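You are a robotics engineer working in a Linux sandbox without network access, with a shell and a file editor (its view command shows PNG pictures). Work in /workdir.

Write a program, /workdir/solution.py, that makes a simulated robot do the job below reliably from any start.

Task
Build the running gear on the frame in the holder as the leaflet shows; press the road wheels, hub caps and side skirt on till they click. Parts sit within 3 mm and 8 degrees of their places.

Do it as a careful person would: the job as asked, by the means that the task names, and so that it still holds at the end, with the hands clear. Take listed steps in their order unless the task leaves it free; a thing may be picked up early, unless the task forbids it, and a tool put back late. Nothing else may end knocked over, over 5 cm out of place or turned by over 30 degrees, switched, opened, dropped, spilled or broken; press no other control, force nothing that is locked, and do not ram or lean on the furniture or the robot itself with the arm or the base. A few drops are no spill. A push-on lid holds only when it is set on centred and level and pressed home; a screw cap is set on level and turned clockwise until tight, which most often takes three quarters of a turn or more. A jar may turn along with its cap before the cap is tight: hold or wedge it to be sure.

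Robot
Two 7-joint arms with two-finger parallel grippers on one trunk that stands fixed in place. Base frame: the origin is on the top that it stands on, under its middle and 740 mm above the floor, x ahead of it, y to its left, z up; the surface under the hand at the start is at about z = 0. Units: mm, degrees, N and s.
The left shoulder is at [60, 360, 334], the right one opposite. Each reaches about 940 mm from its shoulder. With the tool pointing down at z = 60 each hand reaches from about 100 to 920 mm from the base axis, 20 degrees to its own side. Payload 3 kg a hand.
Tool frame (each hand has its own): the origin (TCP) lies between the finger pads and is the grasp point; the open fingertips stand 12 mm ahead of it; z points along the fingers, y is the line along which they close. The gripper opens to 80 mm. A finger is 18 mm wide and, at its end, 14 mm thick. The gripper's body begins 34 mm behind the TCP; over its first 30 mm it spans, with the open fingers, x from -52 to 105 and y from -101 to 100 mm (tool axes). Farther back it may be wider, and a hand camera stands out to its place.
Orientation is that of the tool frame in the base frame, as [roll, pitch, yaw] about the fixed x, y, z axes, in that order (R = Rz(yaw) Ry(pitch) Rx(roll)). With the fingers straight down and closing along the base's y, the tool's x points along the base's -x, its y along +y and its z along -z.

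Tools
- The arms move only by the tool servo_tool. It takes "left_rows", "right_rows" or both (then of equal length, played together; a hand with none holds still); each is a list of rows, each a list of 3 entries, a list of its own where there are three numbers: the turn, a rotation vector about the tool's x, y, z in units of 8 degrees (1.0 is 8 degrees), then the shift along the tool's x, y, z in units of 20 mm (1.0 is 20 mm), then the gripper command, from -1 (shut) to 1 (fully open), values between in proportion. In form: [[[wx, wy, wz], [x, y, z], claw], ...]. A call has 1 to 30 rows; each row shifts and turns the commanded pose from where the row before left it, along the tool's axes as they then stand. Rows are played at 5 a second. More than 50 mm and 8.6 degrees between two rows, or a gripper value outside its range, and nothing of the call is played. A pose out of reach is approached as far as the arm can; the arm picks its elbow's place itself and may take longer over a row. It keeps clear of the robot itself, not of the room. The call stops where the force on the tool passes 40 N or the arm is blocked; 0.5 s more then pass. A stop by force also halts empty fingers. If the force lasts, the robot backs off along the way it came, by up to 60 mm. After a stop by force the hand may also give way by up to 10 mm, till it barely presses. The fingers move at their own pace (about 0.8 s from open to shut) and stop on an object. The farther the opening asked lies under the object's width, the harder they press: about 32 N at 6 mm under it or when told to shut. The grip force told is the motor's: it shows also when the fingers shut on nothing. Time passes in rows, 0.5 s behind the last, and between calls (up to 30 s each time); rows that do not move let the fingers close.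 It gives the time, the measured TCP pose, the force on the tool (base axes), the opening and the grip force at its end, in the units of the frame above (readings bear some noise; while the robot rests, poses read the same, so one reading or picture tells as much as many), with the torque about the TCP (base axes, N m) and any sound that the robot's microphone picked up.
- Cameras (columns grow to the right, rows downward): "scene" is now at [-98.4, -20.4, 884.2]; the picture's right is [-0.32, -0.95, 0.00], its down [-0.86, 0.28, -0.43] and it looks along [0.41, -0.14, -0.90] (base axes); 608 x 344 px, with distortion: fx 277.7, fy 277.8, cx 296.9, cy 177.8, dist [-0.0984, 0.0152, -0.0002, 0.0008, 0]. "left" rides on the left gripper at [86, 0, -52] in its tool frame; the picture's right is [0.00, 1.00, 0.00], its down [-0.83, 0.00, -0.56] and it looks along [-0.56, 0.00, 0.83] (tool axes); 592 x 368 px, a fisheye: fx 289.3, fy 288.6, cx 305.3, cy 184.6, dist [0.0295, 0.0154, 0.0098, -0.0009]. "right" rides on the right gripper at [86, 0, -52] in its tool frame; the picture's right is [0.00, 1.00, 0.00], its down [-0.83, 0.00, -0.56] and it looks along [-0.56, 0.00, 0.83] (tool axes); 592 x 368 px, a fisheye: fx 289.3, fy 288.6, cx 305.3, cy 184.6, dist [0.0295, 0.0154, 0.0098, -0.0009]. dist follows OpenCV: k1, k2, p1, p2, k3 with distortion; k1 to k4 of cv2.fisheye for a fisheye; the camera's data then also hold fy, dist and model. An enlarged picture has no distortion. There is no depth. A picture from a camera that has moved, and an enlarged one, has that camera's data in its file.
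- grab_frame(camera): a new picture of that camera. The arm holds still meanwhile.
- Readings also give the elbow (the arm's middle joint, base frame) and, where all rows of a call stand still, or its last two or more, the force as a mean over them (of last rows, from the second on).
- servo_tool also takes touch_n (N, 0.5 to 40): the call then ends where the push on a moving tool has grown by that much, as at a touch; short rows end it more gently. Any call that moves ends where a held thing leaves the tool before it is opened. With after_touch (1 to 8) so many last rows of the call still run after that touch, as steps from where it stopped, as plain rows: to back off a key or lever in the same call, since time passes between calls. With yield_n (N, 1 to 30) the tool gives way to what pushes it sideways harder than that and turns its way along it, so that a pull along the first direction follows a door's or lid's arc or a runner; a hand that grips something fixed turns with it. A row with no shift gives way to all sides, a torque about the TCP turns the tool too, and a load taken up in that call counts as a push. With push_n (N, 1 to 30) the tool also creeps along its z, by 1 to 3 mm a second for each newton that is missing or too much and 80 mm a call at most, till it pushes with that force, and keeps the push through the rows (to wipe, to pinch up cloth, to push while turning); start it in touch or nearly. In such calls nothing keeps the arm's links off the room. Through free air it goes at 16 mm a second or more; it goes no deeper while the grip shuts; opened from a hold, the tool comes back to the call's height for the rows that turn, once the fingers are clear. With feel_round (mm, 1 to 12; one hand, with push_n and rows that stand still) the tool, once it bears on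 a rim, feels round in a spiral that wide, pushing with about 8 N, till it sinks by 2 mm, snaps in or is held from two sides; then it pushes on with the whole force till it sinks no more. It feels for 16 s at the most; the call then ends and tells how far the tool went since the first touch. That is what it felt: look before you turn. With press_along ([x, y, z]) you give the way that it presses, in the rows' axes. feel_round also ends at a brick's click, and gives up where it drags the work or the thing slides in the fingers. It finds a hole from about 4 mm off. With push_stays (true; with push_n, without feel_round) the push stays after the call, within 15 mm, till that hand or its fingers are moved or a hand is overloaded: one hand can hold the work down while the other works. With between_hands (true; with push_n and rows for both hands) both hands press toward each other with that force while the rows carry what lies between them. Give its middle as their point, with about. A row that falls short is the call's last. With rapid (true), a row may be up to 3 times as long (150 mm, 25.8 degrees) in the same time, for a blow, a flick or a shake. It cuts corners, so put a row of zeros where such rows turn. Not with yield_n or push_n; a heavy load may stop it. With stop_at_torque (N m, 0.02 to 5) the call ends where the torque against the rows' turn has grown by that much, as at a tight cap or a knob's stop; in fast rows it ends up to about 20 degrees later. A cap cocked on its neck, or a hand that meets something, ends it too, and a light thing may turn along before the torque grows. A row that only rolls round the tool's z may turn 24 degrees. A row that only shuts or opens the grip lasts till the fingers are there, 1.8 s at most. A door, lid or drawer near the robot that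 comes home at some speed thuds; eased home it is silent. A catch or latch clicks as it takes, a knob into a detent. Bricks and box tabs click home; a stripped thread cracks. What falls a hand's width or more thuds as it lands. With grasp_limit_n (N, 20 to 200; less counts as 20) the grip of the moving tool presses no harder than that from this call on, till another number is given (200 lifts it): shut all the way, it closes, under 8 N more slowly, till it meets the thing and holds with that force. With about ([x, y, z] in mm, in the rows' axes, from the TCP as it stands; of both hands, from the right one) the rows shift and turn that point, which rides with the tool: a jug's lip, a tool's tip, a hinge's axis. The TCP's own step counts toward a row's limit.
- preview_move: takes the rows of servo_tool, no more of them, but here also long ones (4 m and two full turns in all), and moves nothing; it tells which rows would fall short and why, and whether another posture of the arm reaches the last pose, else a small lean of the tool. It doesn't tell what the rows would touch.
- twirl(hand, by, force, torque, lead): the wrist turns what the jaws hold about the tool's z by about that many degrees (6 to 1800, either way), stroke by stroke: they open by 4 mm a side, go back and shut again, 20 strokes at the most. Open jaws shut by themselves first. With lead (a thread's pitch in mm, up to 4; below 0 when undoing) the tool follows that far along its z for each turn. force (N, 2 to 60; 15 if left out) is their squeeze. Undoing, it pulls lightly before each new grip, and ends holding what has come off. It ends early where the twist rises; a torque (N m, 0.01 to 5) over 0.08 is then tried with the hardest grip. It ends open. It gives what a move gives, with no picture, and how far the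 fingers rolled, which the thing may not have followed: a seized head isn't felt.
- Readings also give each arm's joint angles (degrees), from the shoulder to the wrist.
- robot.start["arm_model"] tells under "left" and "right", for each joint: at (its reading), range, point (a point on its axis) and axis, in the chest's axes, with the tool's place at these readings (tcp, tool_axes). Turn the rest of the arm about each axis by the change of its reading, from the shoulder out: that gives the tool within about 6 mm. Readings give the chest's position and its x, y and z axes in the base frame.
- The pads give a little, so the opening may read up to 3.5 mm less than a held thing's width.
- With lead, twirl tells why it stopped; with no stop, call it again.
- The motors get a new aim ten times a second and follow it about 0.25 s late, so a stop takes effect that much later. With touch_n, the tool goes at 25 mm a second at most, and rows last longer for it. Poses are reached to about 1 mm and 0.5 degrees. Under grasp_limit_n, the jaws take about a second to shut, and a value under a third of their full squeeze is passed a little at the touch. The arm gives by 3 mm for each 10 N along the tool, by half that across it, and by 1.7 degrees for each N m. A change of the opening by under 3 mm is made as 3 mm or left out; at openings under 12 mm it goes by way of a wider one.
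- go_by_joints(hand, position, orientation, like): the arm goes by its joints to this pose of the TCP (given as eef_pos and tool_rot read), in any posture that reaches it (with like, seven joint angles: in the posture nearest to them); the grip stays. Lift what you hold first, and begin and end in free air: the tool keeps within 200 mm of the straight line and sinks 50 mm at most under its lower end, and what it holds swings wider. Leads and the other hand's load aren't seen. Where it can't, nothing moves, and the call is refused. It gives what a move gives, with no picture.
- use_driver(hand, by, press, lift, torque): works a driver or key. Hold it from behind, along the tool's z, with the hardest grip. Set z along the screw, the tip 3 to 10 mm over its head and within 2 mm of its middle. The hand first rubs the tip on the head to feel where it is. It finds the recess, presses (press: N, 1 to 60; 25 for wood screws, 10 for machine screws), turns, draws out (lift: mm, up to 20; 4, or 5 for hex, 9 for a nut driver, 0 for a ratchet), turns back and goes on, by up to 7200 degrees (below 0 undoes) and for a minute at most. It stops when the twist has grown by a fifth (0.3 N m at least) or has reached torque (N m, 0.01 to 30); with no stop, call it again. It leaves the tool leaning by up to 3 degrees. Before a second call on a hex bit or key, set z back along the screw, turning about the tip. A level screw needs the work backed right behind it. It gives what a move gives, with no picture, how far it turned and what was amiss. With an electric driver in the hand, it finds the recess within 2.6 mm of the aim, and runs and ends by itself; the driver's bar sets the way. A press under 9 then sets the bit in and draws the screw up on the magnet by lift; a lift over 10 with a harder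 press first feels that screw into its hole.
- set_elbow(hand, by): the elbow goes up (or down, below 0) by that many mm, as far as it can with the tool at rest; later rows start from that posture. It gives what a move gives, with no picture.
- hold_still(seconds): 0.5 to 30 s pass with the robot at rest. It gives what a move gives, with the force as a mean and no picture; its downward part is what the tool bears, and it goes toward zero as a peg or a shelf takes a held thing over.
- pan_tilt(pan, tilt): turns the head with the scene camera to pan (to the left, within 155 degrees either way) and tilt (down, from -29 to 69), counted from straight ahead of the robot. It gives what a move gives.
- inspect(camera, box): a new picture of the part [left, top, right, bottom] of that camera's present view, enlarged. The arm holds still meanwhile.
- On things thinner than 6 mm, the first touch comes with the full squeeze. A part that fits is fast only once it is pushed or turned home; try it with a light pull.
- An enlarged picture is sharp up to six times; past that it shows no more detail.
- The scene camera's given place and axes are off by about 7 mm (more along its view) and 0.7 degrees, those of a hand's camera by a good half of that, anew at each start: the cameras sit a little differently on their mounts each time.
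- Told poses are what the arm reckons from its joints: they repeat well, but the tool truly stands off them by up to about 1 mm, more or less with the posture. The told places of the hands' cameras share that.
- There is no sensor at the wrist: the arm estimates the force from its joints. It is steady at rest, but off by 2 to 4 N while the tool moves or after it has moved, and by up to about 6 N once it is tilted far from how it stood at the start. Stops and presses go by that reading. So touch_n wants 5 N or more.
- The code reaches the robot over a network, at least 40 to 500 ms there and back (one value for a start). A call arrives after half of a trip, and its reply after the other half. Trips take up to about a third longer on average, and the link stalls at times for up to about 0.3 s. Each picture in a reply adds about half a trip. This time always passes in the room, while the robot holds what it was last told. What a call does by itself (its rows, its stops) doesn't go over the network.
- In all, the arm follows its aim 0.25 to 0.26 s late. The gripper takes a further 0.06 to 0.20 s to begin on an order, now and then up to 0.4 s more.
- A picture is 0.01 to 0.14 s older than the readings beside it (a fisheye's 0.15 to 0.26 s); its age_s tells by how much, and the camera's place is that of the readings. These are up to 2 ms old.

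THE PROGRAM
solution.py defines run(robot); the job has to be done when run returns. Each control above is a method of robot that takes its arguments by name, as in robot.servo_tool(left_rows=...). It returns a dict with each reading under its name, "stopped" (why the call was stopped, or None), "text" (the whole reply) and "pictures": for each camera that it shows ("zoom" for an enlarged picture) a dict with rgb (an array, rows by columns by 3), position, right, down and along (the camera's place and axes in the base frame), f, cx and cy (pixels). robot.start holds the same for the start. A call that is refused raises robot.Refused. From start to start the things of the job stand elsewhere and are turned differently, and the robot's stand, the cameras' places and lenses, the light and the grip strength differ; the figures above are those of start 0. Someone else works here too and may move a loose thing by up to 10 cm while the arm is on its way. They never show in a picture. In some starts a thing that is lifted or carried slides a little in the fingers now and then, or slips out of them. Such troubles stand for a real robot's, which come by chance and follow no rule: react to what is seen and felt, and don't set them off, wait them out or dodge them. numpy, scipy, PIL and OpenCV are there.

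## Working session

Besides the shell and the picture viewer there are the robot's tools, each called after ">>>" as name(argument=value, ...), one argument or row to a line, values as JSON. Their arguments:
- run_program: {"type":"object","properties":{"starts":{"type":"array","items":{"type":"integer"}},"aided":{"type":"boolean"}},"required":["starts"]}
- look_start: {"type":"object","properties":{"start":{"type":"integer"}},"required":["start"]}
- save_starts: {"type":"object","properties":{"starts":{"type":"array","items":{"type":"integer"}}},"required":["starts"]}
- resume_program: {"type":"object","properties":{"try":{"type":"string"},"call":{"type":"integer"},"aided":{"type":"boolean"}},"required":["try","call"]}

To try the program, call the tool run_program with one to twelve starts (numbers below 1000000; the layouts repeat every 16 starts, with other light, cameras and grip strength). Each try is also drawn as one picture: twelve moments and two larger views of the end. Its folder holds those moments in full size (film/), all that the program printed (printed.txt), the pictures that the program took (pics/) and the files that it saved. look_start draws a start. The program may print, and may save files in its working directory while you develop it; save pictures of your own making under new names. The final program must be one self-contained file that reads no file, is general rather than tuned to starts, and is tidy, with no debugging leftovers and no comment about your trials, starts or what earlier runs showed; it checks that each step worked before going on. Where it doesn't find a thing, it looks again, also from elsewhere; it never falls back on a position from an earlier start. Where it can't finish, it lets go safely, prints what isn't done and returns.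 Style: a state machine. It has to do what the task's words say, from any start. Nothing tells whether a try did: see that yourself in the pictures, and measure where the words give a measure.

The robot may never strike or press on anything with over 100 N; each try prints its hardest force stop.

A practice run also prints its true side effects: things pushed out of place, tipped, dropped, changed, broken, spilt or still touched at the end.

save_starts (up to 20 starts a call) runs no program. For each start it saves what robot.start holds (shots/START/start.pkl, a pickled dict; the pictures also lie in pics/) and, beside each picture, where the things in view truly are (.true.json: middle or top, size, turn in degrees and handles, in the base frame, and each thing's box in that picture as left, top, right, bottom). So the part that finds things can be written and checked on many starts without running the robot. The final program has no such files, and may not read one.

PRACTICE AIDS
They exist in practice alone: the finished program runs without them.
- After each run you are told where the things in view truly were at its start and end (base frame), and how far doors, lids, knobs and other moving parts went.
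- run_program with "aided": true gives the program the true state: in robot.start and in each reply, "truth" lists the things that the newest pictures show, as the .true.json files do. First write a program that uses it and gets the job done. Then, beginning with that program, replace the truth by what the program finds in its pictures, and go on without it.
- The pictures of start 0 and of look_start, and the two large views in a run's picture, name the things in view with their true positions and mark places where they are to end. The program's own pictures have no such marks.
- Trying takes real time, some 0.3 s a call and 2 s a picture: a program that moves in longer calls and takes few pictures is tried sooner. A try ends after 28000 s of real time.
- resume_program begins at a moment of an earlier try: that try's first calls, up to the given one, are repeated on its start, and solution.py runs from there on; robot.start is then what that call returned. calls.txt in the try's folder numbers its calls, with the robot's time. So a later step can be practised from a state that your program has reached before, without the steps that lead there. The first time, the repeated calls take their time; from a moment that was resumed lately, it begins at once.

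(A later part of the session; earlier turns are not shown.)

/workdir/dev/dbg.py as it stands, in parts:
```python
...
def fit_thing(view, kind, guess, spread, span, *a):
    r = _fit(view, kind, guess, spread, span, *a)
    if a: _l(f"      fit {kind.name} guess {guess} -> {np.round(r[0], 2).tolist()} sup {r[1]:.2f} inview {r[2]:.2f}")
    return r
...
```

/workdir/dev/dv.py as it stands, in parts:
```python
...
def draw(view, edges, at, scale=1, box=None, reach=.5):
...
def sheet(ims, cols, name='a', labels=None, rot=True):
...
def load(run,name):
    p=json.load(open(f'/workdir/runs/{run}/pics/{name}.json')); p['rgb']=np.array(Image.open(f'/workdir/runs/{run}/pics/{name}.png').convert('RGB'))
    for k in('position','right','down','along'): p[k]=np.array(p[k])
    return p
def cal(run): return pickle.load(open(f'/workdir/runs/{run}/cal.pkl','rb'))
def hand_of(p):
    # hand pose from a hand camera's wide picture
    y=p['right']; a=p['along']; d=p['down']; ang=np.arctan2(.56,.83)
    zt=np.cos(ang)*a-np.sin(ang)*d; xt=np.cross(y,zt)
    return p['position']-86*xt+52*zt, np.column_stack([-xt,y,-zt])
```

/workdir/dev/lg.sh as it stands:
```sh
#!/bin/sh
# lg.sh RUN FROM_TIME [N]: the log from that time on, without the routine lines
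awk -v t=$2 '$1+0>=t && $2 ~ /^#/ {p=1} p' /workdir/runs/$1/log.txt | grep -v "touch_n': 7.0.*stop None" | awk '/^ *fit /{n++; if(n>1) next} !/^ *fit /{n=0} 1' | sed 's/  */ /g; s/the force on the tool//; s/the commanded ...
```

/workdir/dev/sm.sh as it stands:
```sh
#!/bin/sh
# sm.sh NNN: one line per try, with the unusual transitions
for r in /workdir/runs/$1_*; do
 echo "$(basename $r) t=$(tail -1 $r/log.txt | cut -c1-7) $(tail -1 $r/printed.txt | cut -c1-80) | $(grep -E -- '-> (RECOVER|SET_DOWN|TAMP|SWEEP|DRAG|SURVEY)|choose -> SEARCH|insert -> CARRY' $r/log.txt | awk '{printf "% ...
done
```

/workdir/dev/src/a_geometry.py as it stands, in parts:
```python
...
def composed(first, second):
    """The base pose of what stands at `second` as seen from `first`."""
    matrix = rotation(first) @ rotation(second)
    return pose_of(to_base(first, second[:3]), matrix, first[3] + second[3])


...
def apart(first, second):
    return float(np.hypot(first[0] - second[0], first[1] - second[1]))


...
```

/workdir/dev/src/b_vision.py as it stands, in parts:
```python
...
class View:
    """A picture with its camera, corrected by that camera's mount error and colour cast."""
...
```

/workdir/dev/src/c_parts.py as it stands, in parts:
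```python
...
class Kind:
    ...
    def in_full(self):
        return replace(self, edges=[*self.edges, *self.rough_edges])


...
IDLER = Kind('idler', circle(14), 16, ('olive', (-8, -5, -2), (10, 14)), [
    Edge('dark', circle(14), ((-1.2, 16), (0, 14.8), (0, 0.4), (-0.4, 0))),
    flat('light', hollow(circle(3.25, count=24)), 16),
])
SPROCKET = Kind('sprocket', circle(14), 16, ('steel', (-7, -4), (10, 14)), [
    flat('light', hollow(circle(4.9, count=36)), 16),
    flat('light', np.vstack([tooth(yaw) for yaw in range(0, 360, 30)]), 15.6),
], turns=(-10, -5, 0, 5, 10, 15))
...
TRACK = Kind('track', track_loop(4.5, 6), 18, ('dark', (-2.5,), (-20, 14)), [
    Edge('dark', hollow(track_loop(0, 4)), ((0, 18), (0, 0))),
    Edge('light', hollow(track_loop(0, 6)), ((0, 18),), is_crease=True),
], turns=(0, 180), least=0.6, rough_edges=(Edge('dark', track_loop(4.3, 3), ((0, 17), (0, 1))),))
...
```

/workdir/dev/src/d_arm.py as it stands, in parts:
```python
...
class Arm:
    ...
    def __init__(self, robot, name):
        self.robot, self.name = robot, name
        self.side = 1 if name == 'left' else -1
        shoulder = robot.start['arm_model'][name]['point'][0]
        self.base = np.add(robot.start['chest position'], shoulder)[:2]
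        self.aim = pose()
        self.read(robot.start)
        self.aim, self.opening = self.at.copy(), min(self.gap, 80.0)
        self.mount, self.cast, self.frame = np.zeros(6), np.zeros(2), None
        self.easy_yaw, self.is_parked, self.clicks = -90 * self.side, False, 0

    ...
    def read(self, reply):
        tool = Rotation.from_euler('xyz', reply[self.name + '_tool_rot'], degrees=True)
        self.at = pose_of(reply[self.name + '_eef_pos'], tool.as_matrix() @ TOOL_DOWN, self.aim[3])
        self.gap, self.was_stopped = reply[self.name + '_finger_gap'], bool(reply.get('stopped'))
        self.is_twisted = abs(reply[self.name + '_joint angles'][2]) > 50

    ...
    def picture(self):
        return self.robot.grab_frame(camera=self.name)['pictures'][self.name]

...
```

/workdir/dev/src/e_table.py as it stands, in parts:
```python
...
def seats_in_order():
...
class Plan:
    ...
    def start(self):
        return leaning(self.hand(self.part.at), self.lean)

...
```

>>> run_program(
  starts=[34,36,40,42,32,37,41,43],
)

```text
start 34: the program ran to its end; ended at 410 s after 300 calls; force stops 1, the hardest at 40 N; side effects: none; picture: runs/021_start34/film.png
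truly, at the start (base frame, mm): smooth idler middle [398.0, 272.0, 14.0], turned -112.0 degrees; toothed sprocket middle [515.0, -436.0, 14.0], turned -87.0 degrees; moulded track middle [132.0, -104.0, 9.0], turned -97.0 degrees; big road wheel middle [259.0, 250.0, 14.0], turned -112.0 degrees; big road wheel middle [334.0, 220.0, 14.0], turned -112.0 degrees; big road wheel middle [408.0, 191.0, 14.0], turned -112.0 degrees; big road wheel middle [391.0, -370.0, 14.0], turned -87.0 degrees; big road wheel middle [471.0, -366.0, 14.0], turned -87.0 degrees; big road wheel middle [551.0, -362.0, 14.0], turned -87.0 degrees; hub cap middle [323.0, 302.0, 11.0], turned -112.0 degrees; hub cap middle [435.0, -440.0, 11.0], turned -87.0 degrees; side skirt middle [465.0, -63.0, 6.0], turned -82.0 degrees; leaflet middle [648.0, -59.0, 133.0], turned -92.0 degrees; blue kitting tray middle [347.0, 254.0, 7.0], turned -112.0 degrees; track side frame middle [380.0, -60.0, 25.0], turned -90.0 degrees
truly, at the end (base frame, mm): smooth idler middle [381.0, 79.0, 23.0], turned -113.0 degrees; toothed sprocket middle [381.0, -199.0, 23.0], turned -96.0 degrees; moulded track middle [374.0, -61.0, 23.0], turned -90.0 degrees; big road wheel middle [369.0, -160.0, 23.0], turned -128.0 degrees; big road wheel middle [369.0, -40.0, 23.0], turned -112.0 degrees; big road wheel middle [369.0, 0.0, 23.0], turned -111.0 degrees; big road wheel middle [369.0, 40.0, 23.0], turned -71.0 degrees; big road wheel middle [369.0, -80.0, 23.0], turned -87.0 degrees; big road wheel middle [369.0, -120.0, 23.0], turned -87.0 degrees; hub cap middle [381.0, -199.0, 37.0], turned -107.0 degrees; hub cap middle [381.0, 79.0, 37.0], turned -87.0 degrees; side skirt middle [400.0, -60.0, 38.0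], turned -90.0 degrees
The running gear is complete.

start 36: the program ran to its end; ended at 477 s after 329 calls; force stops 0; side effects: none; picture: runs/021_start36/film.png
truly, at the start (base frame, mm): smooth idler middle [317.0, 344.0, 14.0], turned -70.0 degrees; toothed sprocket middle [482.0, -399.0, 14.0], turned -96.0 degrees; moulded track middle [199.0, -12.0, 10.0], turned 113.0 degrees; big road wheel middle [230.0, 235.0, 14.0], turned -70.0 degrees; big road wheel middle [305.0, 263.0, 14.0], turned -70.0 degrees; big road wheel middle [380.0, 291.0, 14.0], turned -70.0 degrees; big road wheel middle [370.0, -316.0, 14.0], turned -96.0 degrees; big road wheel middle [450.0, -324.0, 14.0], turned -96.0 degrees; big road wheel middle [529.0, -332.0, 14.0], turned -96.0 degrees; hub cap middle [403.0, -391.0, 11.0], turned -96.0 degrees; side skirt middle [497.0, 62.0, 6.0], turned -95.0 degrees; leaflet middle [648.0, -10.0, 133.0], turned -90.0 degrees; blue kitting tray middle [292.0, 297.0, 7.0], turned -70.0 degrees; track side frame middle [380.0, -10.0, 25.0], turned -90.0 degrees
truly, at the end (base frame, mm): smooth idler middle [381.0, 129.0, 23.0], turned -72.0 degrees; toothed sprocket middle [382.0, -149.0, 23.0], turned -96.0 degrees; moulded track middle [374.0, -11.0, 23.0], turned -90.0 degrees; big road wheel middle [369.0, -70.0, 23.0], turned -71.0 degrees; big road wheel middle [369.0, -110.0, 23.0], turned -87.0 degrees; big road wheel middle [369.0, 10.0, 23.0], turned -70.0 degrees; big road wheel middle [369.0, 50.0, 23.0], turned -108.0 degrees; big road wheel middle [369.0, 90.0, 23.0], turned -81.0 degrees; big road wheel middle [369.0, -30.0, 23.0], turned -97.0 degrees; hub cap middle [381.0, -149.0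, 37.0], turned -108.0 degrees; hub cap middle [381.0, 129.0, 37.0], turned -117.0 degrees; side skirt middle [400.0, -10.0, 38.0], turned -90.0 degrees; blue kitting tray middle [446.0, -360.0, 7.0], turned -96.0 degrees
The running gear is complete.

start 40: the program ran to its end; ended at 475 s after 336 calls; force stops 0; side effects: none; picture: runs/021_start40/film.png
truly, at the start (base frame, mm): smooth idler middle [339.0, 373.0, 14.0], turned -83.0 degrees; toothed sprocket middle [324.0, -377.0, 14.0], turned -101.0 degrees; moulded track middle [233.0, 3.0, 11.0], turned -92.0 degrees; big road wheel middle [229.0, 287.0, 14.0], turned -83.0 degrees; big road wheel middle [309.0, 297.0, 14.0], turned -83.0 degrees; big road wheel middle [388.0, 307.0, 14.0], turned -83.0 degrees; big road wheel middle [221.0, -283.0, 14.0], turned -101.0 degrees; big road wheel middle [299.0, -298.0, 14.0], turned -101.0 degrees; big road wheel middle [378.0, -314.0, 14.0], turned -101.0 degrees; hub cap middle [260.0, 364.0, 11.0], turned -83.0 degrees; side skirt middle [478.0, 73.0, 6.0], turned -94.0 degrees; leaflet middle [642.0, -15.0, 133.0], turned -92.0 degrees; track side frame middle [380.0, -10.0, 25.0], turned -90.0 degrees; blue kitting tray middle [304.0, 333.0, 7.0], turned -83.0 degrees; red tape gun middle [158.0, 704.0, 29.0], turned 10.0 degrees
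truly, at the end (base frame, mm): smooth idler middle [381.0, 128.0, 23.0], turned -82.0 degrees; toothed sprocket middle [382.0, -150.0, 23.0], turned -97.0 degrees; moulded track middle [374.0, -11.0, 23.0], turned -90.0 degrees; big road wheel middle [370.0, -110.0, 23.0], turned -125.0 degrees; big road wheel middle [370.0, 90.0, 23.0], turned -65.0 degrees; big road wheel middle [370.0, 10.0, 23.0], turned -80.0 degrees; big road wheel middle [370.0, -70.0, 23.0], turned -73.0 degrees; big road wheel middle [370.0, -30.0, 23.0], turned -103.0 degrees; big road wheel middle [370.0, 50.0, 23.0], turned -103.0 degrees; hub cap middle [382.0, 129.0, 37.0], turned -45.0 degrees; hub cap middle [382.0, -149.0, 37.0], turned -44.0 degrees; side skirt middle [401.0, -10.0, 38.0], turned -90.0 degrees
The running gear is complete.

start 42: the program ran to its end; ended at 287 s after 189 calls; force stops 0; side effects: none; picture: runs/021_start42/film.png
truly, at the start (base frame, mm): smooth idler middle [437.0, 356.0, 14.0], turned -100.0 degrees; toothed sprocket middle [315.0, -369.0, 14.0], turned -93.0 degrees; moulded track middle [120.0, 72.0, 9.0], turned 85.0 degrees; big road wheel middle [306.0, 307.0, 14.0], turned -100.0 degrees; big road wheel middle [385.0, 292.0, 14.0], turned -100.0 degrees; big road wheel middle [463.0, 277.0, 14.0], turned -100.0 degrees; big road wheel middle [199.0, -290.0, 14.0], turned -93.0 degrees; big road wheel middle [279.0, -295.0, 14.0], turned -93.0 degrees; big road wheel middle [359.0, -300.0, 14.0], turned -93.0 degrees; hub cap middle [359.0, 370.0, 11.0], turned -100.0 degrees; side skirt middle [427.0, -96.0, 6.0], turned 104.0 degrees; leaflet middle [597.0, -30.0, 133.0], turned -92.0 degrees; blue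 kitting tray middle [391.0, 327.0, 7.0], turned -100.0 degrees; track side frame middle [330.0, -10.0, 25.0], turned -90.0 degrees
truly, at the end (base frame, mm): smooth idler middle [437.0, 356.0, 14.0], turned -100.0 degrees; toothed sprocket middle [315.0, -369.0, 14.0], turned -93.0 degrees; moulded track middle [120.0, 72.0, 9.0], turned 85.0 degrees; big road wheel middle [319.0, -70.0, 23.0], turned -103.0 degrees; big road wheel middle [319.0, 50.0, 23.0], turned -102.0 degrees; big road wheel middle [319.0, 90.0, 23.0], turned -88.0 degrees; big road wheel middle [199.0, -290.0, 14.0], turned -93.0 degrees; big road wheel middle [319.0, -30.0, 23.0], turned -94.0 degrees; big road wheel middle [319.0, 10.0, 23.0], turned -94.0 degrees; hub cap middle [235.0, -364.0, 11.0], turned -93.0 degrees; side skirt middle [427.0, -96.0, 6.0], turned 104.0 degrees; blue kitting tray middle [391.0, 327.0, 7.0], turned -100.0 degrees
Not done: road wheel 6, sprocket, idler, front hub cap, rear hub cap, track, side skirt

start 32: the program ran to its end; ended at 418 s after 223 calls; force stops 0; side effects: none; picture: runs/021_start32/film.png
truly, at the start (base frame, mm): smooth idler middle [336.0, 248.0, 14.0], turned -92.0 degrees; toothed sprocket middle [428.0, -461.0, 14.0], turned -76.0 degrees; moulded track middle [244.0, -63.0, 11.0], turned 88.0 degrees; big road wheel middle [213.0, 180.0, 14.0], turned -92.0 degrees; big road wheel middle [293.0, 177.0, 14.0], turned -92.0 degrees; big road wheel middle [373.0, 175.0, 14.0], turned -92.0 degrees; big road wheel middle [294.0, -419.0, 14.0], turned -76.0 degrees; big road wheel middle [372.0, -400.0, 14.0], turned -76.0 degrees; big road wheel middle [450.0, -381.0, 14.0], turned -76.0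 degrees; hub cap middle [256.0, 251.0, 11.0], turned -92.0 degrees; side skirt middle [487.0, -78.0, 6.0], turned -83.0 degrees; leaflet middle [643.0, -85.0, 133.0], turned -89.0 degrees; track side frame middle [380.0, -110.0, 25.0], turned -90.0 degrees; blue kitting tray middle [294.0, 213.0, 7.0], turned -92.0 degrees; blue kitting tray middle [381.0, -435.0, 7.0], turned -76.0 degrees
truly, at the end (base frame, mm): smooth idler middle [336.0, 248.0, 14.0], turned -92.0 degrees; toothed sprocket middle [428.0, -461.0, 14.0], turned -76.0 degrees; moulded track middle [244.0, -63.0, 11.0], turned 88.0 degrees; big road wheel middle [369.0, -170.0, 23.0], turned -92.0 degrees; big road wheel middle [369.0, -130.0, 23.0], turned -92.0 degrees; big road wheel middle [369.0, -90.0, 23.0], turned -92.0 degrees; big road wheel middle [294.0, -419.0, 14.0], turned -76.0 degrees; big road wheel middle [369.0, -50.0, 23.0], turned -75.0 degrees; big road wheel middle [369.0, -10.0, 23.0], turned -59.0 degrees; hub cap middle [256.0, 251.0, 11.0], turned -92.0 degrees; hub cap middle [350.0, -480.0, 11.0], turned -76.0 degrees; side skirt middle [487.0, -78.0, 6.0], turned -83.0 degrees; blue kitting tray middle [381.0, -435.0, 7.0], turned -76.0 degrees
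Not done: road wheel 6, sprocket, idler, front hub cap, rear hub cap, track, side skirt

start 37: the program ran to its end; ended at 366 s after 252 calls; force stops 0; side effects: none; picture: runs/021_start37/film.png
truly, at the start (base frame, mm): smooth idler middle [444.0, 389.0, 14.0], turned -92.0 degrees; toothed sprocket middle [364.0, -421.0, 14.0], turned -120.0 degrees; moulded track middle [231.0, -29.0, 11.0], turned -76.0 degrees; big road wheel middle [322.0, 321.0, 14.0], turned -92.0 degrees; big road wheel middle [402.0, 318.0, 14.0], turned -92.0 degrees; big road wheel middle [482.0, 315.0, 14.0], turned -92.0 degrees; big road wheel middle [296.0, -298.0, 14.0], turned -120.0 degrees; big road wheel middle [365.0, -338.0, 14.0], turned -120.0 degrees; big road wheel middle [435.0, -379.0, 14.0], turned -120.0 degrees; hub cap middle [364.0, 392.0, 11.0], turned -92.0 degrees; hub cap middle [295.0, -381.0, 11.0], turned -120.0 degrees; side skirt middle [464.0, -3.0, 6.0], turned -84.0 degrees; leaflet middle [644.0, -6.0, 133.0], turned -91.0 degrees; track side frame middle [380.0, -10.0, 25.0], turned -90.0 degrees; blue kitting tray middle [403.0, 354.0, 7.0], turned -92.0 degrees; red tape gun middle [158.0, 704.0, 29.0], turned 10.0 degrees
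truly, at the end (base frame, mm): smooth idler middle [381.0, 128.0, 23.0], turned -92.0 degrees; toothed sprocket middle [380.0, -149.0, 23.0], turned -133.0 degrees; moulded track middle [231.0, -29.0, 11.0], turned -76.0 degrees; big road wheel middle [369.0, -110.0, 23.0], turned -109.0 degrees; big road wheel middle [369.0, 50.0, 23.0], turned -92.0 degrees; big road wheel middle [369.0, 90.0, 23.0], turned -76.0 degrees; big road wheel middle [369.0, -70.0, 23.0], turned -120.0 degrees; big road wheel middle [369.0, 10.0, 23.0], turned -120.0 degrees; big road wheel middle [369.0, -30.0, 23.0], turned -120.0 degrees; hub cap middle [295.0, -381.0, 11.0], turned -120.0 degrees; side skirt middle [464.0, -3.0, 6.0], turned -84.0 degrees; blue kitting tray middle [403.0, 354.0, 7.0], turned -92.0 degrees; blue kitting tray middle [347.0, -370.0, 7.0], turned -120.0 degrees
Not done: idler, front hub cap, rear hub cap, track, side skirt

start 41: the program ran to its end; ended at 584 s after 354 calls; force stops 0; side effects: none; picture: runs/021_start41/film.png
truly, at the start (base frame, mm): smooth idler middle [356.0, 362.0, 14.0], turned -69.0 degrees; toothed sprocket middle [408.0, -406.0, 14.0], turned -92.0 degrees; moulded track middle [230.0, -55.0, 11.0], turned -92.0 degrees; big road wheel middle [271.0, 251.0, 14.0], turned -69.0 degrees; big road wheel middle [346.0, 280.0, 14.0], turned -69.0 degrees; big road wheel middle [420.0, 309.0, 14.0], turned -69.0 degrees; big road wheel middle [291.0, -330.0, 14.0], turned -92.0 degrees; big road wheel middle [371.0, -333.0, 14.0], turned -92.0 degrees; big road wheel middle [451.0, -335.0, 14.0], turned -92.0 degrees; hub cap middle [282.0, 332.0, 11.0], turned -69.0 degrees; hub cap middle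 [328.0, -403.0, 11.0], turned -92.0 degrees; side skirt middle [495.0, 37.0, 6.0], turned 88.0 degrees; leaflet middle [650.0, -41.0, 133.0], turned -90.0 degrees; blue kitting tray middle [332.0, 313.0, 7.0], turned -69.0 degrees; track side frame middle [380.0, -10.0, 25.0], turned -90.0 degrees
truly, at the end (base frame, mm): smooth idler middle [381.0, 129.0, 23.0], turned -68.0 degrees; toothed sprocket middle [381.0, -148.0, 23.0], turned -95.0 degrees; moulded track middle [374.0, -10.0, 23.0], turned -90.0 degrees; big road wheel middle [369.0, -70.0, 23.0], turned -69.0 degrees; big road wheel middle [369.0, 90.0, 23.0], turned -60.0 degrees; big road wheel middle [369.0, 50.0, 23.0], turned -69.0 degrees; big road wheel middle [369.0, -110.0, 23.0], turned -108.0 degrees; big road wheel middle [369.0, 10.0, 23.0], turned -113.0 degrees; big road wheel middle [369.0, -30.0, 23.0], turned -92.0 degrees; hub cap middle [381.0, 129.0, 37.0], turned -72.0 degrees; hub cap middle [381.0, -149.0, 37.0], turned -92.0 degrees; side skirt middle [400.0, -10.0, 38.0], turned -90.0 degrees; blue kitting tray middle [370.0, -369.0, 7.0], turned -92.0 degrees
The running gear is complete.

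start 43: the program ran to its end; ended at 465 s after 343 calls; force stops 0; side effects: none; picture: runs/021_start43/film.png
truly, at the start (base frame, mm): smooth idler middle [395.0, 376.0, 14.0], turned -85.0 degrees; toothed sprocket middle [443.0, -406.0, 14.0], turned -101.0 degrees; moulded track middle [191.0, 50.0, 10.0], turned -88.0 degrees; big road wheel middle [281.0, 294.0, 14.0], turned -85.0 degrees; big road wheel middle [361.0, 301.0, 14.0], turned -85.0 degrees; big road wheel middle [441.0, 307.0, 14.0], turned -85.0 degrees; big road wheel middle [340.0, -312.0, 14.0], turned -101.0 degrees; big road wheel middle [418.0, -327.0, 14.0], turned -101.0 degrees; big road wheel middle [497.0, -343.0, 14.0], turned -101.0 degrees; hub cap middle [315.0, 369.0, 11.0], turned -85.0 degrees; hub cap middle [365.0, -390.0, 11.0], turned -101.0 degrees; side skirt middle [488.0, -75.0, 6.0], turned -93.0 degrees; leaflet middle [639.0, 7.0, 133.0], turned -92.0 degrees; track side frame middle [380.0, -10.0, 25.0], turned -90.0 degrees; blue kitting tray middle [358.0, 336.0, 7.0], turned -85.0 degrees
truly, at the end (base frame, mm): smooth idler middle [381.0, 129.0, 23.0], turned -70.0 degrees; toothed sprocket middle [381.0, -149.0, 23.0], turned -95.0 degrees; moulded track middle [374.0, -9.0, 23.0], turned -90.0 degrees; big road wheel middle [369.0, -70.0, 23.0], turned -74.0 degrees; big road wheel middle [369.0, 10.0, 23.0], turned -73.0 degrees; big road wheel middle [369.0, 50.0, 23.0], turned -84.0 degrees; big road wheel middle [369.0, -110.0, 23.0], turned -120.0 degrees; big road wheel middle [369.0, 90.0, 23.0], turned -87.0 degrees; big road wheel middle [369.0, -30.0, 23.0], turned -103.0 degrees; hub cap middle [381.0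, -149.0, 37.0], turned -83.0 degrees; hub cap middle [381.0, 129.0, 37.0], turned -86.0 degrees; side skirt middle [400.0, -10.0, 38.0], turned -90.0 degrees; blue kitting tray middle [411.0, -363.0, 7.0], turned -101.0 degrees; blue kitting tray middle [358.0, 336.0, 7.0], turned -85.0 degrees
The running gear is complete.
```

```bash
cd /workdir; dev/sm.sh 021; echo; dev/lg.sh 021_start42 195 24; echo; dev/lg.sh 021_start32 205 24; echo; dev/lg.sh 021_start37 300 30
```

```text
021_start32 t= 416.9  Not done: road wheel 6, sprocket, idler, front hub cap, rear hub cap, track, sid | 249:choose>SEARCH 249:search>SWEEP 327:choose>SEARCH 334:search>SWEEP 416:search>SWEEP  feel=0 tw=0 lim=0 prev=6
021_start34 t= 409.7  The running gear is complete. |  feel=0 tw=0 lim=1 prev=0
021_start36 t= 476.6  The running gear is complete. | 431:choose>DRAG  feel=0 tw=0 lim=0 prev=0
021_start37 t= 333.4  Not done: idler, front hub cap, rear hub cap, track, side skirt | 326:check>RECOVER 333:choose>SEARCH 333:choose>SEARCH 333:choose>SEARCH 333:choose>SEARCH 333:choose>SEARCH  feel=2 tw=0 lim=0 prev=0
021_start40 t= 474.9  The running gear is complete. | 431:choose>DRAG  feel=0 tw=0 lim=0 prev=0
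021_start41 t= 583.0  The running gear is complete. | 492:choose>DRAG 520:carry>SET_DOWN  feel=1 tw=3 lim=0 prev=3
021_start42 t= 240.6  Not done: road wheel 6, sprocket, idler, front hub cap, rear hub cap, track, sid | 240:choose>SEARCH 240:choose>SEARCH 240:choose>SEARCH 240:choose>SEARCH 240:choose>SEARCH 240:choose>SEARCH  feel=1 tw=0 lim=0 prev=18
021_start43 t= 464.2  The running gear is complete. | 416:choose>DRAG  feel=0 tw=0 lim=0 prev=0

 197.1 #125-127 press -> RELEASE at [318.7 -28.7 30.4 -90. -0.9 0.2] gap 31.0 tw 0 part-seat [ 0.3 -0.4 -0.2]
 201.6 #127-130 release -> CHECK at [318.8 -28.5 84.3 -89.9 -0.6 -0.1] gap 40.1 tw 0
 fit road wheel guess [318.9 -29.8 15. 0. 0. 0. ] -> [318.52, -29.09, 15.7, 0.03, 0.0, 0.0] sup 1.00 inview 1.00
 201.6 #130-131 check -> CHOOSE at [318.8 -28.5 84.3 -89.9 -0.6 -0.1] gap 40.1 tw 0
 205.7 #131-134 choose -> APPROACH road wheel 5 SEAT right part [306.3 307.1 6. 0. ] start [306.3 307.1 20.5 90. 0. 0. ] open 48 room 12.4 goal [319.3 -70.2 15. 0. ]
 211.4 #134-136 approach -> CHOOSE road[306.8 305.6 6.1] idle[437.7 354.5 5.8]
 211.4 #136-137 choose -> GRASP road wheel 5 SEAT right part [306.8 305.6 6.1 0. ] start [306.8 305.6 20.6 90. 0. 0. ] open 48 room 13.0 goal [319.3 -70.2 15. 0. ]
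 221.5 #137-144 grasp -> CARRY at [307.4 305.2 21.5 90.1 0.1 -0.2] gap 30.5 tw 0 part-seat [-12.3 375.8 -8.9]
 225.0 #144-145 carry -> ALIGN at [318.8 -70.3 51.5 90.2 0.1 -0.1] gap 30.5 tw 0 part-seat [-0.9 0.3 21.1]
 fit road wheel guess [ 0. 0. -15.4 -90. 0. 0. ] -> [0.96, -0.57, -15.43, -90.0, 0.08, 0.0] sup 1.00 inview 1.00
 226.7 #145-147 align -> INSERT at [318.9 -71.8 43.8 90.1 0.1 -0.1] gap 30.5 tw 0 part-seat [-0.2 -0.1 13.3]
 #148 {'touch_n': 9} pos [319.1 -71.6 32.2] F [-1. -0.3 4.5] gap 30.5 heard None stop None
 228.8 #147-148 insert -> PRESS at [319.1 -71.6 32.2 90.1 0.1 -0.1] gap 30.5 tw 0 part-seat [-0. 0.1 1.7]
 #149 {'push_n': 25} pos [319. -71.1 30.5] F [-3.7 -5. 24.4] gap 30.5 heard snap stop None
 232.3 #148-150 press -> RELEASE at [318.9 -71.1 30.5 90.3 -0.1 -0.2] gap 30.5 tw 0 part-seat [-0.2 0.6 -0. ]
 236.0 #150-153 release -> CHECK at [318.5 -71.1 86.2 90.3 0.4 -0.1] gap 40.3 tw 0
 fit road wheel guess [319.7 -70.6 15. -0. 0. 0. ] -> [319.29, -71.17, 15.97, -0.02, 0.0, 0.0] sup 1.00 inview 1.00
 236.0 #153-154 check -> CHOOSE at [318.5 -71.1 86.2 90.3 0.4 -0.1] gap 40.3 tw 0
 preview left hand would fall short: row 7, 8 (row 7: the arm would meet the robot's body; short by 55.0 mm and 0.0 degrees; another posture of the arm reaches the last pose)
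 preview left hand would fall short: row 7, 8 (row 7: the arm would meet the robot's body; short by 55.0 mm and 0.0 degrees; another posture of the arm reaches the last pose)
 preview left hand would fall short: row 7, 8 (row 7: the arm would meet the robot's body; short by 55.0 mm and 0.0 degrees; another posture of the arm reaches the last pose)
 240.6 #154-159 choose -> SEARCH road wheel 6 SEAT right part [306.8 305.6 6.1 0. ] start [306.8 305.6 20.6 90. 0. 0. ] open 48 room 13.0 goal [319.3 -70.2 15. 0. ]
 240.6 #159-162 search -> CHOOSE road[ 198.6 -290. 6. ] spro[ 314.5 -369.4 6. ] idle[437.5 355.1 6. ] hub [358.8 369.6 6. ] hub [ 234.5 -364.4 6. ] trac[119.6 71.6 2. 175.3] side[427.2 -96.5 2. 194. ]
 preview left hand would fall short: row 5, 7, 8 (row 5: the arm would meet the robot's body; short by 3.0 mm and 0.0 degrees; another posture of the arm reaches the last pose)

 205.0 #122-123 insert -> PRESS at [ 369.2 -130.8 31.6 90.1 -0.1 0. ] gap 31.3 tw 0 part-seat [-0.5 0.3 1.4]
 #124 {'push_n': 25} pos [ 369.2 -130.5 30.3] F [-7.4 -2.1 27.8] gap 31.3 heard snap stop None
 209.0 #123-125 press -> RELEASE at [ 368.8 -130.7 30.2 90.2 -0.4 -0.2] gap 31.3 tw 0 part-seat [-0.8 0.5 -0. ]
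 213.0 #125-128 release -> CHECK at [ 368.9 -131.3 85.5 90.2 -0.4 -0.2] gap 40.1 tw 0
 fit road wheel guess [ 368.2 -130.6 15. 0.1 0. 0. ] -> [367.82, -131.39, 15.87, 0.07, 0.0, 0.0] sup 1.00 inview 1.00
 213.0 #128-129 check -> CHOOSE at [ 368.9 -131.3 85.5 90.2 -0.4 -0.2] gap 40.1 tw 0
 213.0 #129-130 choose -> APPROACH road wheel 5 SEAT right part [213. 178.5 6. 0. ] start [213. 178.5 20.5 90. 0. 0. ] open 48 room 14.5 goal [ 368.7 -170.2 15. 0. ]
 217.3 #130-132 approach -> CHOOSE road[212.3 178.8 6.1] idle[334.3 247.1 5.8]
 217.3 #132-133 choose -> GRASP road wheel 5 SEAT right part [212.3 178.8 6.1 0. ] start [212.3 178.8 20.6 90. 0. 0. ] open 48 room 14.6 goal [ 368.7 -170.2 15. 0. ]
 227.5 #133-139 grasp -> CARRY at [212.4 178.4 21.4 89.9 0. -0.1] gap 31.3 tw 0 part-seat [-155.8 349. -8.9]
 231.2 #139-140 carry -> ALIGN at [ 368.8 -171.7 52.3 89.9 0. -0.1] gap 31.3 tw 0 part-seat [ 0.6 -1.1 22. ]
 fit road wheel guess [ 0. 0. -15.3 -90. 0. 0. ] -> [1.31, 0.94, -15.86, -90.0, 0.13, 0.0] sup 1.00 inview 1.00
 234.3 #140-143 align -> INSERT at [ 369.3 -172.1 43.8 89.9 0. -0.1] gap 31.3 tw 0 part-seat [ 0.1 -0.2 12.9]
 #144 {'touch_n': 9} pos [ 369. -171.5 32. ] F [-0.1 1.8 1.6] gap 31.3 heard None stop row 7 (right hand):  changed by as much as was asked; 
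 236.8 #143-144 insert -> PRESS at [ 369. -171.5 32. 89.9 0. -0.1] gap 31.3 tw 0 part-seat [-0.2 0.4 1.1]
 #145 {'push_n': 25} pos [ 368.9 -171.5 30.3] F [-6.2 -2. 24.7] gap 31.3 heard snap stop None
 240.6 #144-146 press -> RELEASE at [ 369. -171.3 30.1 90.2 -0.1 -0.2] gap 31.3 tw 0 part-seat [-0.2 0.6 -0.8]
 244.6 #146-149 release -> CHECK at [ 369.1 -171.8 84.9 90.2 -0.1 -0.2] gap 40.1 tw 0
 fit road wheel guess [ 368.3 -170.6 15. 0.1 0. 0. ] -> [368.53, -171.44, 16.0, 0.07, 0.0, 0.0] sup 1.00 inview 1.00
 244.6 #149-150 check -> CHOOSE at [ 369.1 -171.8 84.9 90.2 -0.1 -0.2] gap 40.1 tw 0
 preview left hand would fall short: row 6, 7, 8, 9 (row 6: the arm is stretched; short by 11.0 mm and 0.0 degrees; another posture of the arm reaches the last pose)
 preview left hand would fall short: row 6, 7, 8, 9 (row 6: the arm is stretched; short by 11.0 mm and 0.0 degrees; another posture of the arm reaches the last pose)
 preview left hand would fall short: row 6, 7, 8, 9 (row 6: the arm is stretched; short by 11.0 mm and 0.0 degrees; another posture of the arm reaches the last pose)
 preview left hand would fall short: row 6, 7, 8, 9 (row 6: the arm is stretched; short by 11.0 mm and 0.0 degrees; another posture of the arm reaches the last pose)

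 300.8 #209-211 approach -> CHOOSE idle[444.6 389.5 5.7] hub [365. 392. 5.8]
 300.8 #211-212 choose -> GRASP idler SEAT left part [444.6 389.5 5.7 0. ] start [444.6 389.5 20.2 -90. 0. 0. ] open 44 room 22.3 goal [ 380.7 129. 15. -360. ]
 307.3 #212-217 grasp -> CARRY at [445.2 389.6 20.2 -90.1 -0.1 0. ] gap 27.2 tw 0 part-seat [ 64. 260.5 -9.3]
 310.1 #217-218 carry -> ALIGN at [379.9 128.2 62.3 -90.2 -0.2 0. ] gap 27.2 tw 0 part-seat [-1.3 -0.9 32.8]
 fit idler guess [ 0. 0. -14.5 -270. 0. 0. ] -> [0.06, 0.27, -14.65, -270.0, 0.49, 0.0] sup 0.82 inview 1.00
 316.4 #218-225 align -> INSERT at [381.5 128.8 54.2 -90.1 -0.1 0. ] gap 27.2 tw 0 part-seat [ 0.6 -0.5 24.5]
 #226 {'touch_n': 9} pos [381. 128.9 29.7] F [-0.3 0.8 0.7] gap 27.2 heard None stop None
 319.5 #225-226 insert -> PRESS at [381. 128.9 29.7 -90.2 -0.1 0. ] gap 27.2 tw 0 part-seat [ 0.1 -0.4 -0. ]
 #227 {'push_n': 8} pos [381. 128.9 29.7] F [-2.5 2.5 9.7] gap 27.2 heard None stop None
 322.7 #226-228 press -> RELEASE at [381. 129. 29.7 -90.1 -0.1 0. ] gap 27.2 tw 0 part-seat [ 0.1 -0.3 -0. ]
 326.5 #228-231 release -> CHECK at [381. 128.8 85.4 -90.1 -0.1 0. ] gap 36.2 tw 0
 fit idler guess [381.2 129.1 15. 0.1 0. 0. ] -> [382.52, 129.93, 14.59, 0.05, 0.0, 0.0] sup 0.36 inview 1.00
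 326.5 #231-232 check -> RECOVER at [381. 128.8 85.4 -90.1 -0.1 0. ] gap 36.2 tw 0
 329.0 #232-235 recover -> SEARCH 
 333.4 #235-240 search -> CHOOSE idle[381.7 128.7 13. ] hub [363.6 391.8 6. ] hub [ 294.7 -381.3 6. ] trac[231. -28.9 2. 13.7] side[463.6 -2.6 2. 5.6]
 333.4 #240-240 choose -> SEARCH idler SEAT left part [444.6 389.5 5.7 0. ] start [444.6 389.5 20.2 -90. 0. 0. ] open 44 room 22.3 goal [ 380.7 129. 15. -360. ]
 333.4 #240-243 search -> CHOOSE idle[381.6 128.6 13. ] hub [363.7 391.8 6. ] hub [ 294.8 -381.3 6. ] trac[231.1 -28.9 2. 13.6] side[463.7 -2.7 2. 5.6]
 333.4 #243-243 choose -> SEARCH idler SEAT left part [444.6 389.5 5.7 0. ] start [444.6 389.5 20.2 -90. 0. 0. ] open 44 room 22.3 goal [ 380.7 129. 15. -360. ]
 333.4 #243-246 search -> CHOOSE idle[381.7 128.7 13. ] hub [363.7 391.7 6. ] hub [ 294.8 -381.3 6. ] trac[231.1 -28.9 2. 13.7] side[463.7 -2.7 2. 5.6]
 333.4 #246-246 choose -> SEARCH idler SEAT left part [444.6 389.5 5.7 0. ] start [444.6 389.5 20.2 -90. 0. 0. ] open 44 room 22.3 goal [ 380.7 129. 15. -360. ]
 333.4 #246-249 search -> CHOOSE idle[381.6 128.6 13. ] hub [363.7 391.8 6. ] hub [ 294.8 -381.4 6. ] trac[231.1 -28.9 2. 13.7] side[463.7 -2.6 2. 5.7]
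 333.4 #249-249 choose -> SEARCH idler SEAT left part [444.6 389.5 5.7 0. ] start [444.6 389.5 20.2 -90. 0. 0. ] open 44 room 22.3 goal [ 380.7 129. 15. -360. ]
 333.4 #249-252 search -> CHOOSE idle[381.6 128.6 13. ] hub [363.7 391.8 6. ] hub [ 294.8 -381.3 6. ] trac[231.1 -28.9 2. 13.7] side[463.7 -2.7 2. 5.6]
 333.4 #252-252 choose -> SEARCH idler SEAT left part [444.6 389.5 5.7 0. ] start [444.6 389.5 20.2 -90. 0. 0. ] open 44 room 22.3 goal [ 380.7 129. 15. -360. ]
 333.4 #252-252 withdraw -> END at [399.5 379.9 450.2 -89.8 0. -0.1] gap 44.2 tw 0
```

```bash
cd /workdir/dev; for r in /workdir/runs/0{19,21}_*; do grep -B1 "check ->" $r/log.txt | grep "fit" | awk -v r=$(basename $r) '{k=substr($2,1,3); s[k]=s[k]" "$(NF-2)} END{printf "%s",r; for(k in s) printf " | %s%s",k,s[k]; print ""}'; done | sed 's/ 1.00//g'
cat > t21.py <<'E'
exec(open('dv.py').read())
import re
ims=[];L=[]
def checks(run,kind):
    # pictures of the check states: wide hand pictures taken with the TCP ~85 over a seat
    c=cal(run)
    for f in sorted(glob.glob(f'/workdir/runs/{run}/pics/*_left.json')+glob.glob(f'/workdir/runs/{run}/pics/*_right.json')):
        n=os.path.basename(f)[:-5]; p=load(run,n); side=n.split('_')[1]
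        if c[side][0] is None: continue
        tcp,_=hand_of(p)
        for s in seats_in_order():
            if s.kind is kind and apart(tcp,composed(c[side][0],s.place))<6 and 80<tcp[2]<90: yield View(p,*c[side][1:]),c[side][0],s
if __name__=='__main__':
  for run in sorted(os.path.basename(r) for r in glob.glob('/workdir/runs/021_*')):
    for kind in (IDLER,SPROCKET):
        for v,fr,s in list(checks(run,kind))[:1]:
            place=composed(fr,s.place)
            at,sup,_=fit_thing(v,kind,place,(1.5,1.5,.7,1,0,0),3)
            ims.append(draw(v,kind.edges,at,3,260)); L.append(f'{run[-2:]} {sup:.2f}')
  sheet(ims,6,labels=L)
E
python3 t21.py
python3 - <<'E'
import pickle,numpy as np
s=pickle.load(open('/workdir/shots/0/start.pkl','rb')); m=s['arm_model']['left']
print({k:np.round(v,1).tolist() for k,v in m.items()})
E
```

```text
019_start33 | sid 0.99 0.99 | idl 0.55 | hub 0.78 0.80 | spr 0.97 | tra 0.47 | roa
019_start34 | roa
019_start35 | sid | idl 0.52 | hub 0.81 0.79 | spr 0.98 | tra 0.50 | roa
019_start36 | roa
019_start38 | sid | idl 0.61 | hub 0.81 0.94 | spr 0.98 | tra 0.50 | roa
019_start39 | sid | idl 0.50 | hub 0.85 0.96 | spr | tra 0.47 | roa
019_start40 | roa
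019_start42 | roa
021_start32 | roa
021_start34 | sid | idl 0.53 | hub 0.90 0.79 | spr 0.98 | tra 0.46 | roa
021_start36 | sid | idl 0.58 | hub 0.92 0.87 | spr 0.97 | tra 0.44 | roa
021_start37 | idl 0.36 | spr | roa
021_start40 | sid 0.99 | idl 0.57 | hub 0.94 0.96 | spr 0.87 | tra 0.49 | roa
021_start41 | sid 0.99 | idl 0.48 | hub 0.90 0.80 | spr 0.99 | tra 0.48 | roa
021_start42 | roa
021_start43 | sid 0.99 | idl 0.48 | hub 0.88 0.83 | spr 0.99 | tra 0.50 | roaTraceback (most recent call last):
  File "<stdin>", line 3, in <module>
    return _wrapfunc(a, 'round', decimals=decimals, out=out)
    return _wrapit(obj, method, *args, **kwds)
    result = getattr(arr, method)(*args, **kwds)
numpy._core._exceptions._UFuncOutputCastingError: Cannot cast ufunc 'multiply' output from dtype('float64') to dtype('bool') with casting rule 'same_kind'
```

View /workdir/pics/a.png

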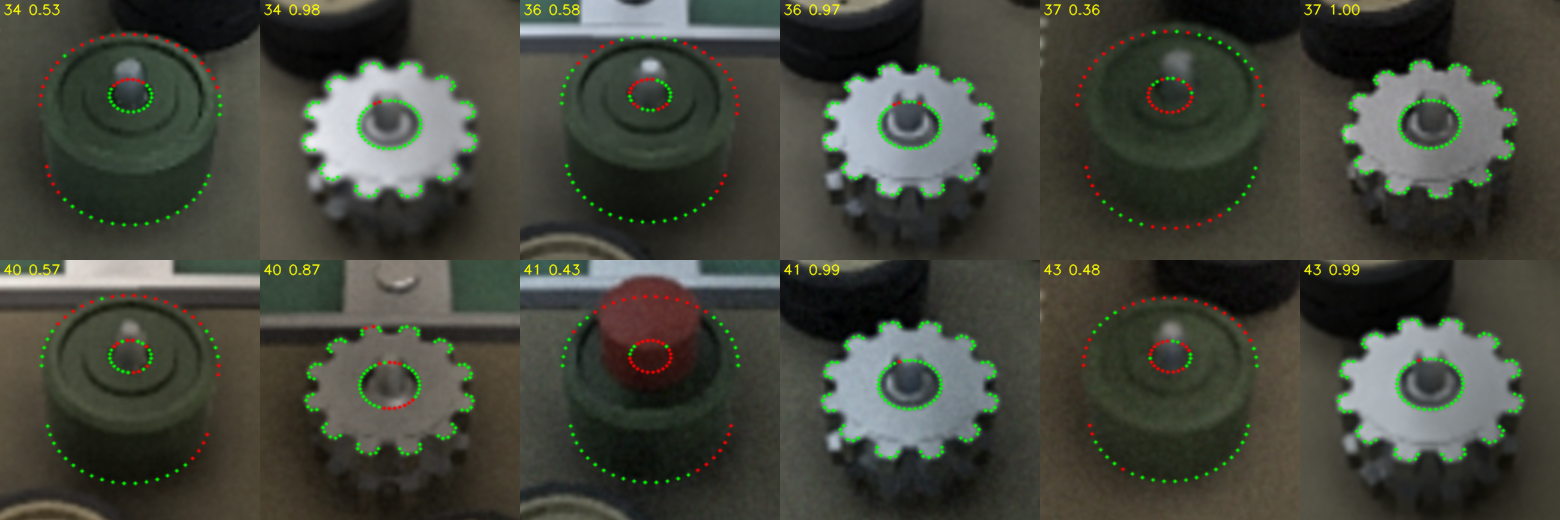

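```bash
cd /workdir/dev; cat > t22.py <<'E'
exec(open('t21.py').read().replace("if __name__=='__main__'","if 0"))
def track_views():
  for r in sorted(glob.glob('/workdir/runs/0[12][19]_*')+glob.glob('/workdir/runs/02[2-9]_*')):
    run=os.path.basename(r)
    if not os.path.exists(r+'/cal.pkl') or 'complete' not in open(r+'/printed.txt').read() and 'side skirt' in open(r+'/printed.txt').read(): continue
    c=cal(run); zs=[]
    for f in sorted(glob.glob(r+'/pics/*_zoom.json')):
        p=load(run,os.path.basename(f)[:-5])
        if p['position'][2]>800: zs.append(p)
    yield run,[View(p,*c['scene'][1:]) for p in zs],c['scene'][0]
if __name__=='__main__':
  ims=[];L=[]
  for run,vs,fr in track_views():
    if not run.startswith('021'): continue
    v=vs[-3]; s=seats_in_order()[10]; k=TRACK.in_full()
    at,sup,_=fit_thing(v,k,composed(fr,s.place),(1.5,1.5,.7,1,0,0),3,[0])
    im=draw(v,k.edges,at,1); print(run,im.shape,at-composed(fr,s.place),sup)
    ims+=[v.picture['rgb'],im]; L+=[run,'']
  sheet(ims[:6],2,labels=L,rot=False)
E
python3 t22.py
python3 - <<'E'
import pickle,numpy as np
s=pickle.load(open('/workdir/shots/0/start.pkl','rb')); m=s['arm_model']['left']
for k,v in m.items(): print(k,v)
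E
```

```text
021_start34 (346, 608, 3) [-0.25 -0.56  0.13 -0.27  0.    0.  ] 0.45716456
021_start36 (346, 608, 3) [-0.76 -0.41  0.14 -0.17  0.    0.  ] 0.44385737
021_start40 (346, 608, 3) [ 0.6  -0.59  0.51  0.08  0.    0.  ] 0.49230185
021_start41 (346, 608, 3) [-0.77 -0.18 -0.01  0.05  0.    0.  ] 0.4760027
021_start43 (346, 608, 3) [-0.07  1.11  0.24 -0.14  0.    0.  ] 0.50271255
at [4.53, 2.11, 4.47, 115.21, -0.18, 62.68, 9.06]
range [[-164.0, 164.0], [-99.0, 99.0], [-164.0, 164.0], [6.0, 174.0], [-164.0, 164.0], [-33.0, 179.0], [-209.0, 119.0]]
point [[60.0, 360.0, 0.0], [60.0, 360.0, 0.0], [71.6, 359.1, 315.8], [153.0, 346.2, 312.8], [527.4, 286.6, 209.9], [527.4, 286.6, 209.9], [614.3, 272.7, 102.9]]
axis [[0.0, 0.0, -1.0], [0.079, 0.9969, 0.0], [-0.0367, 0.0029, -0.9993], [0.1564, 0.9877, -0.0029], [-0.8774, 0.1403, 0.4588], [0.1578, 0.9875, -0.0001], [-0.0001, 0.0001, 1.0]]
slides [False, False, False, False, False, False, False]
tcp [614.3, 272.7, 2.9]
tool_axes [[-1.0, 0.0005, -0.0001], [0.0005, 1.0, -0.0001], [0.0001, -0.0001, -1.0]]
```

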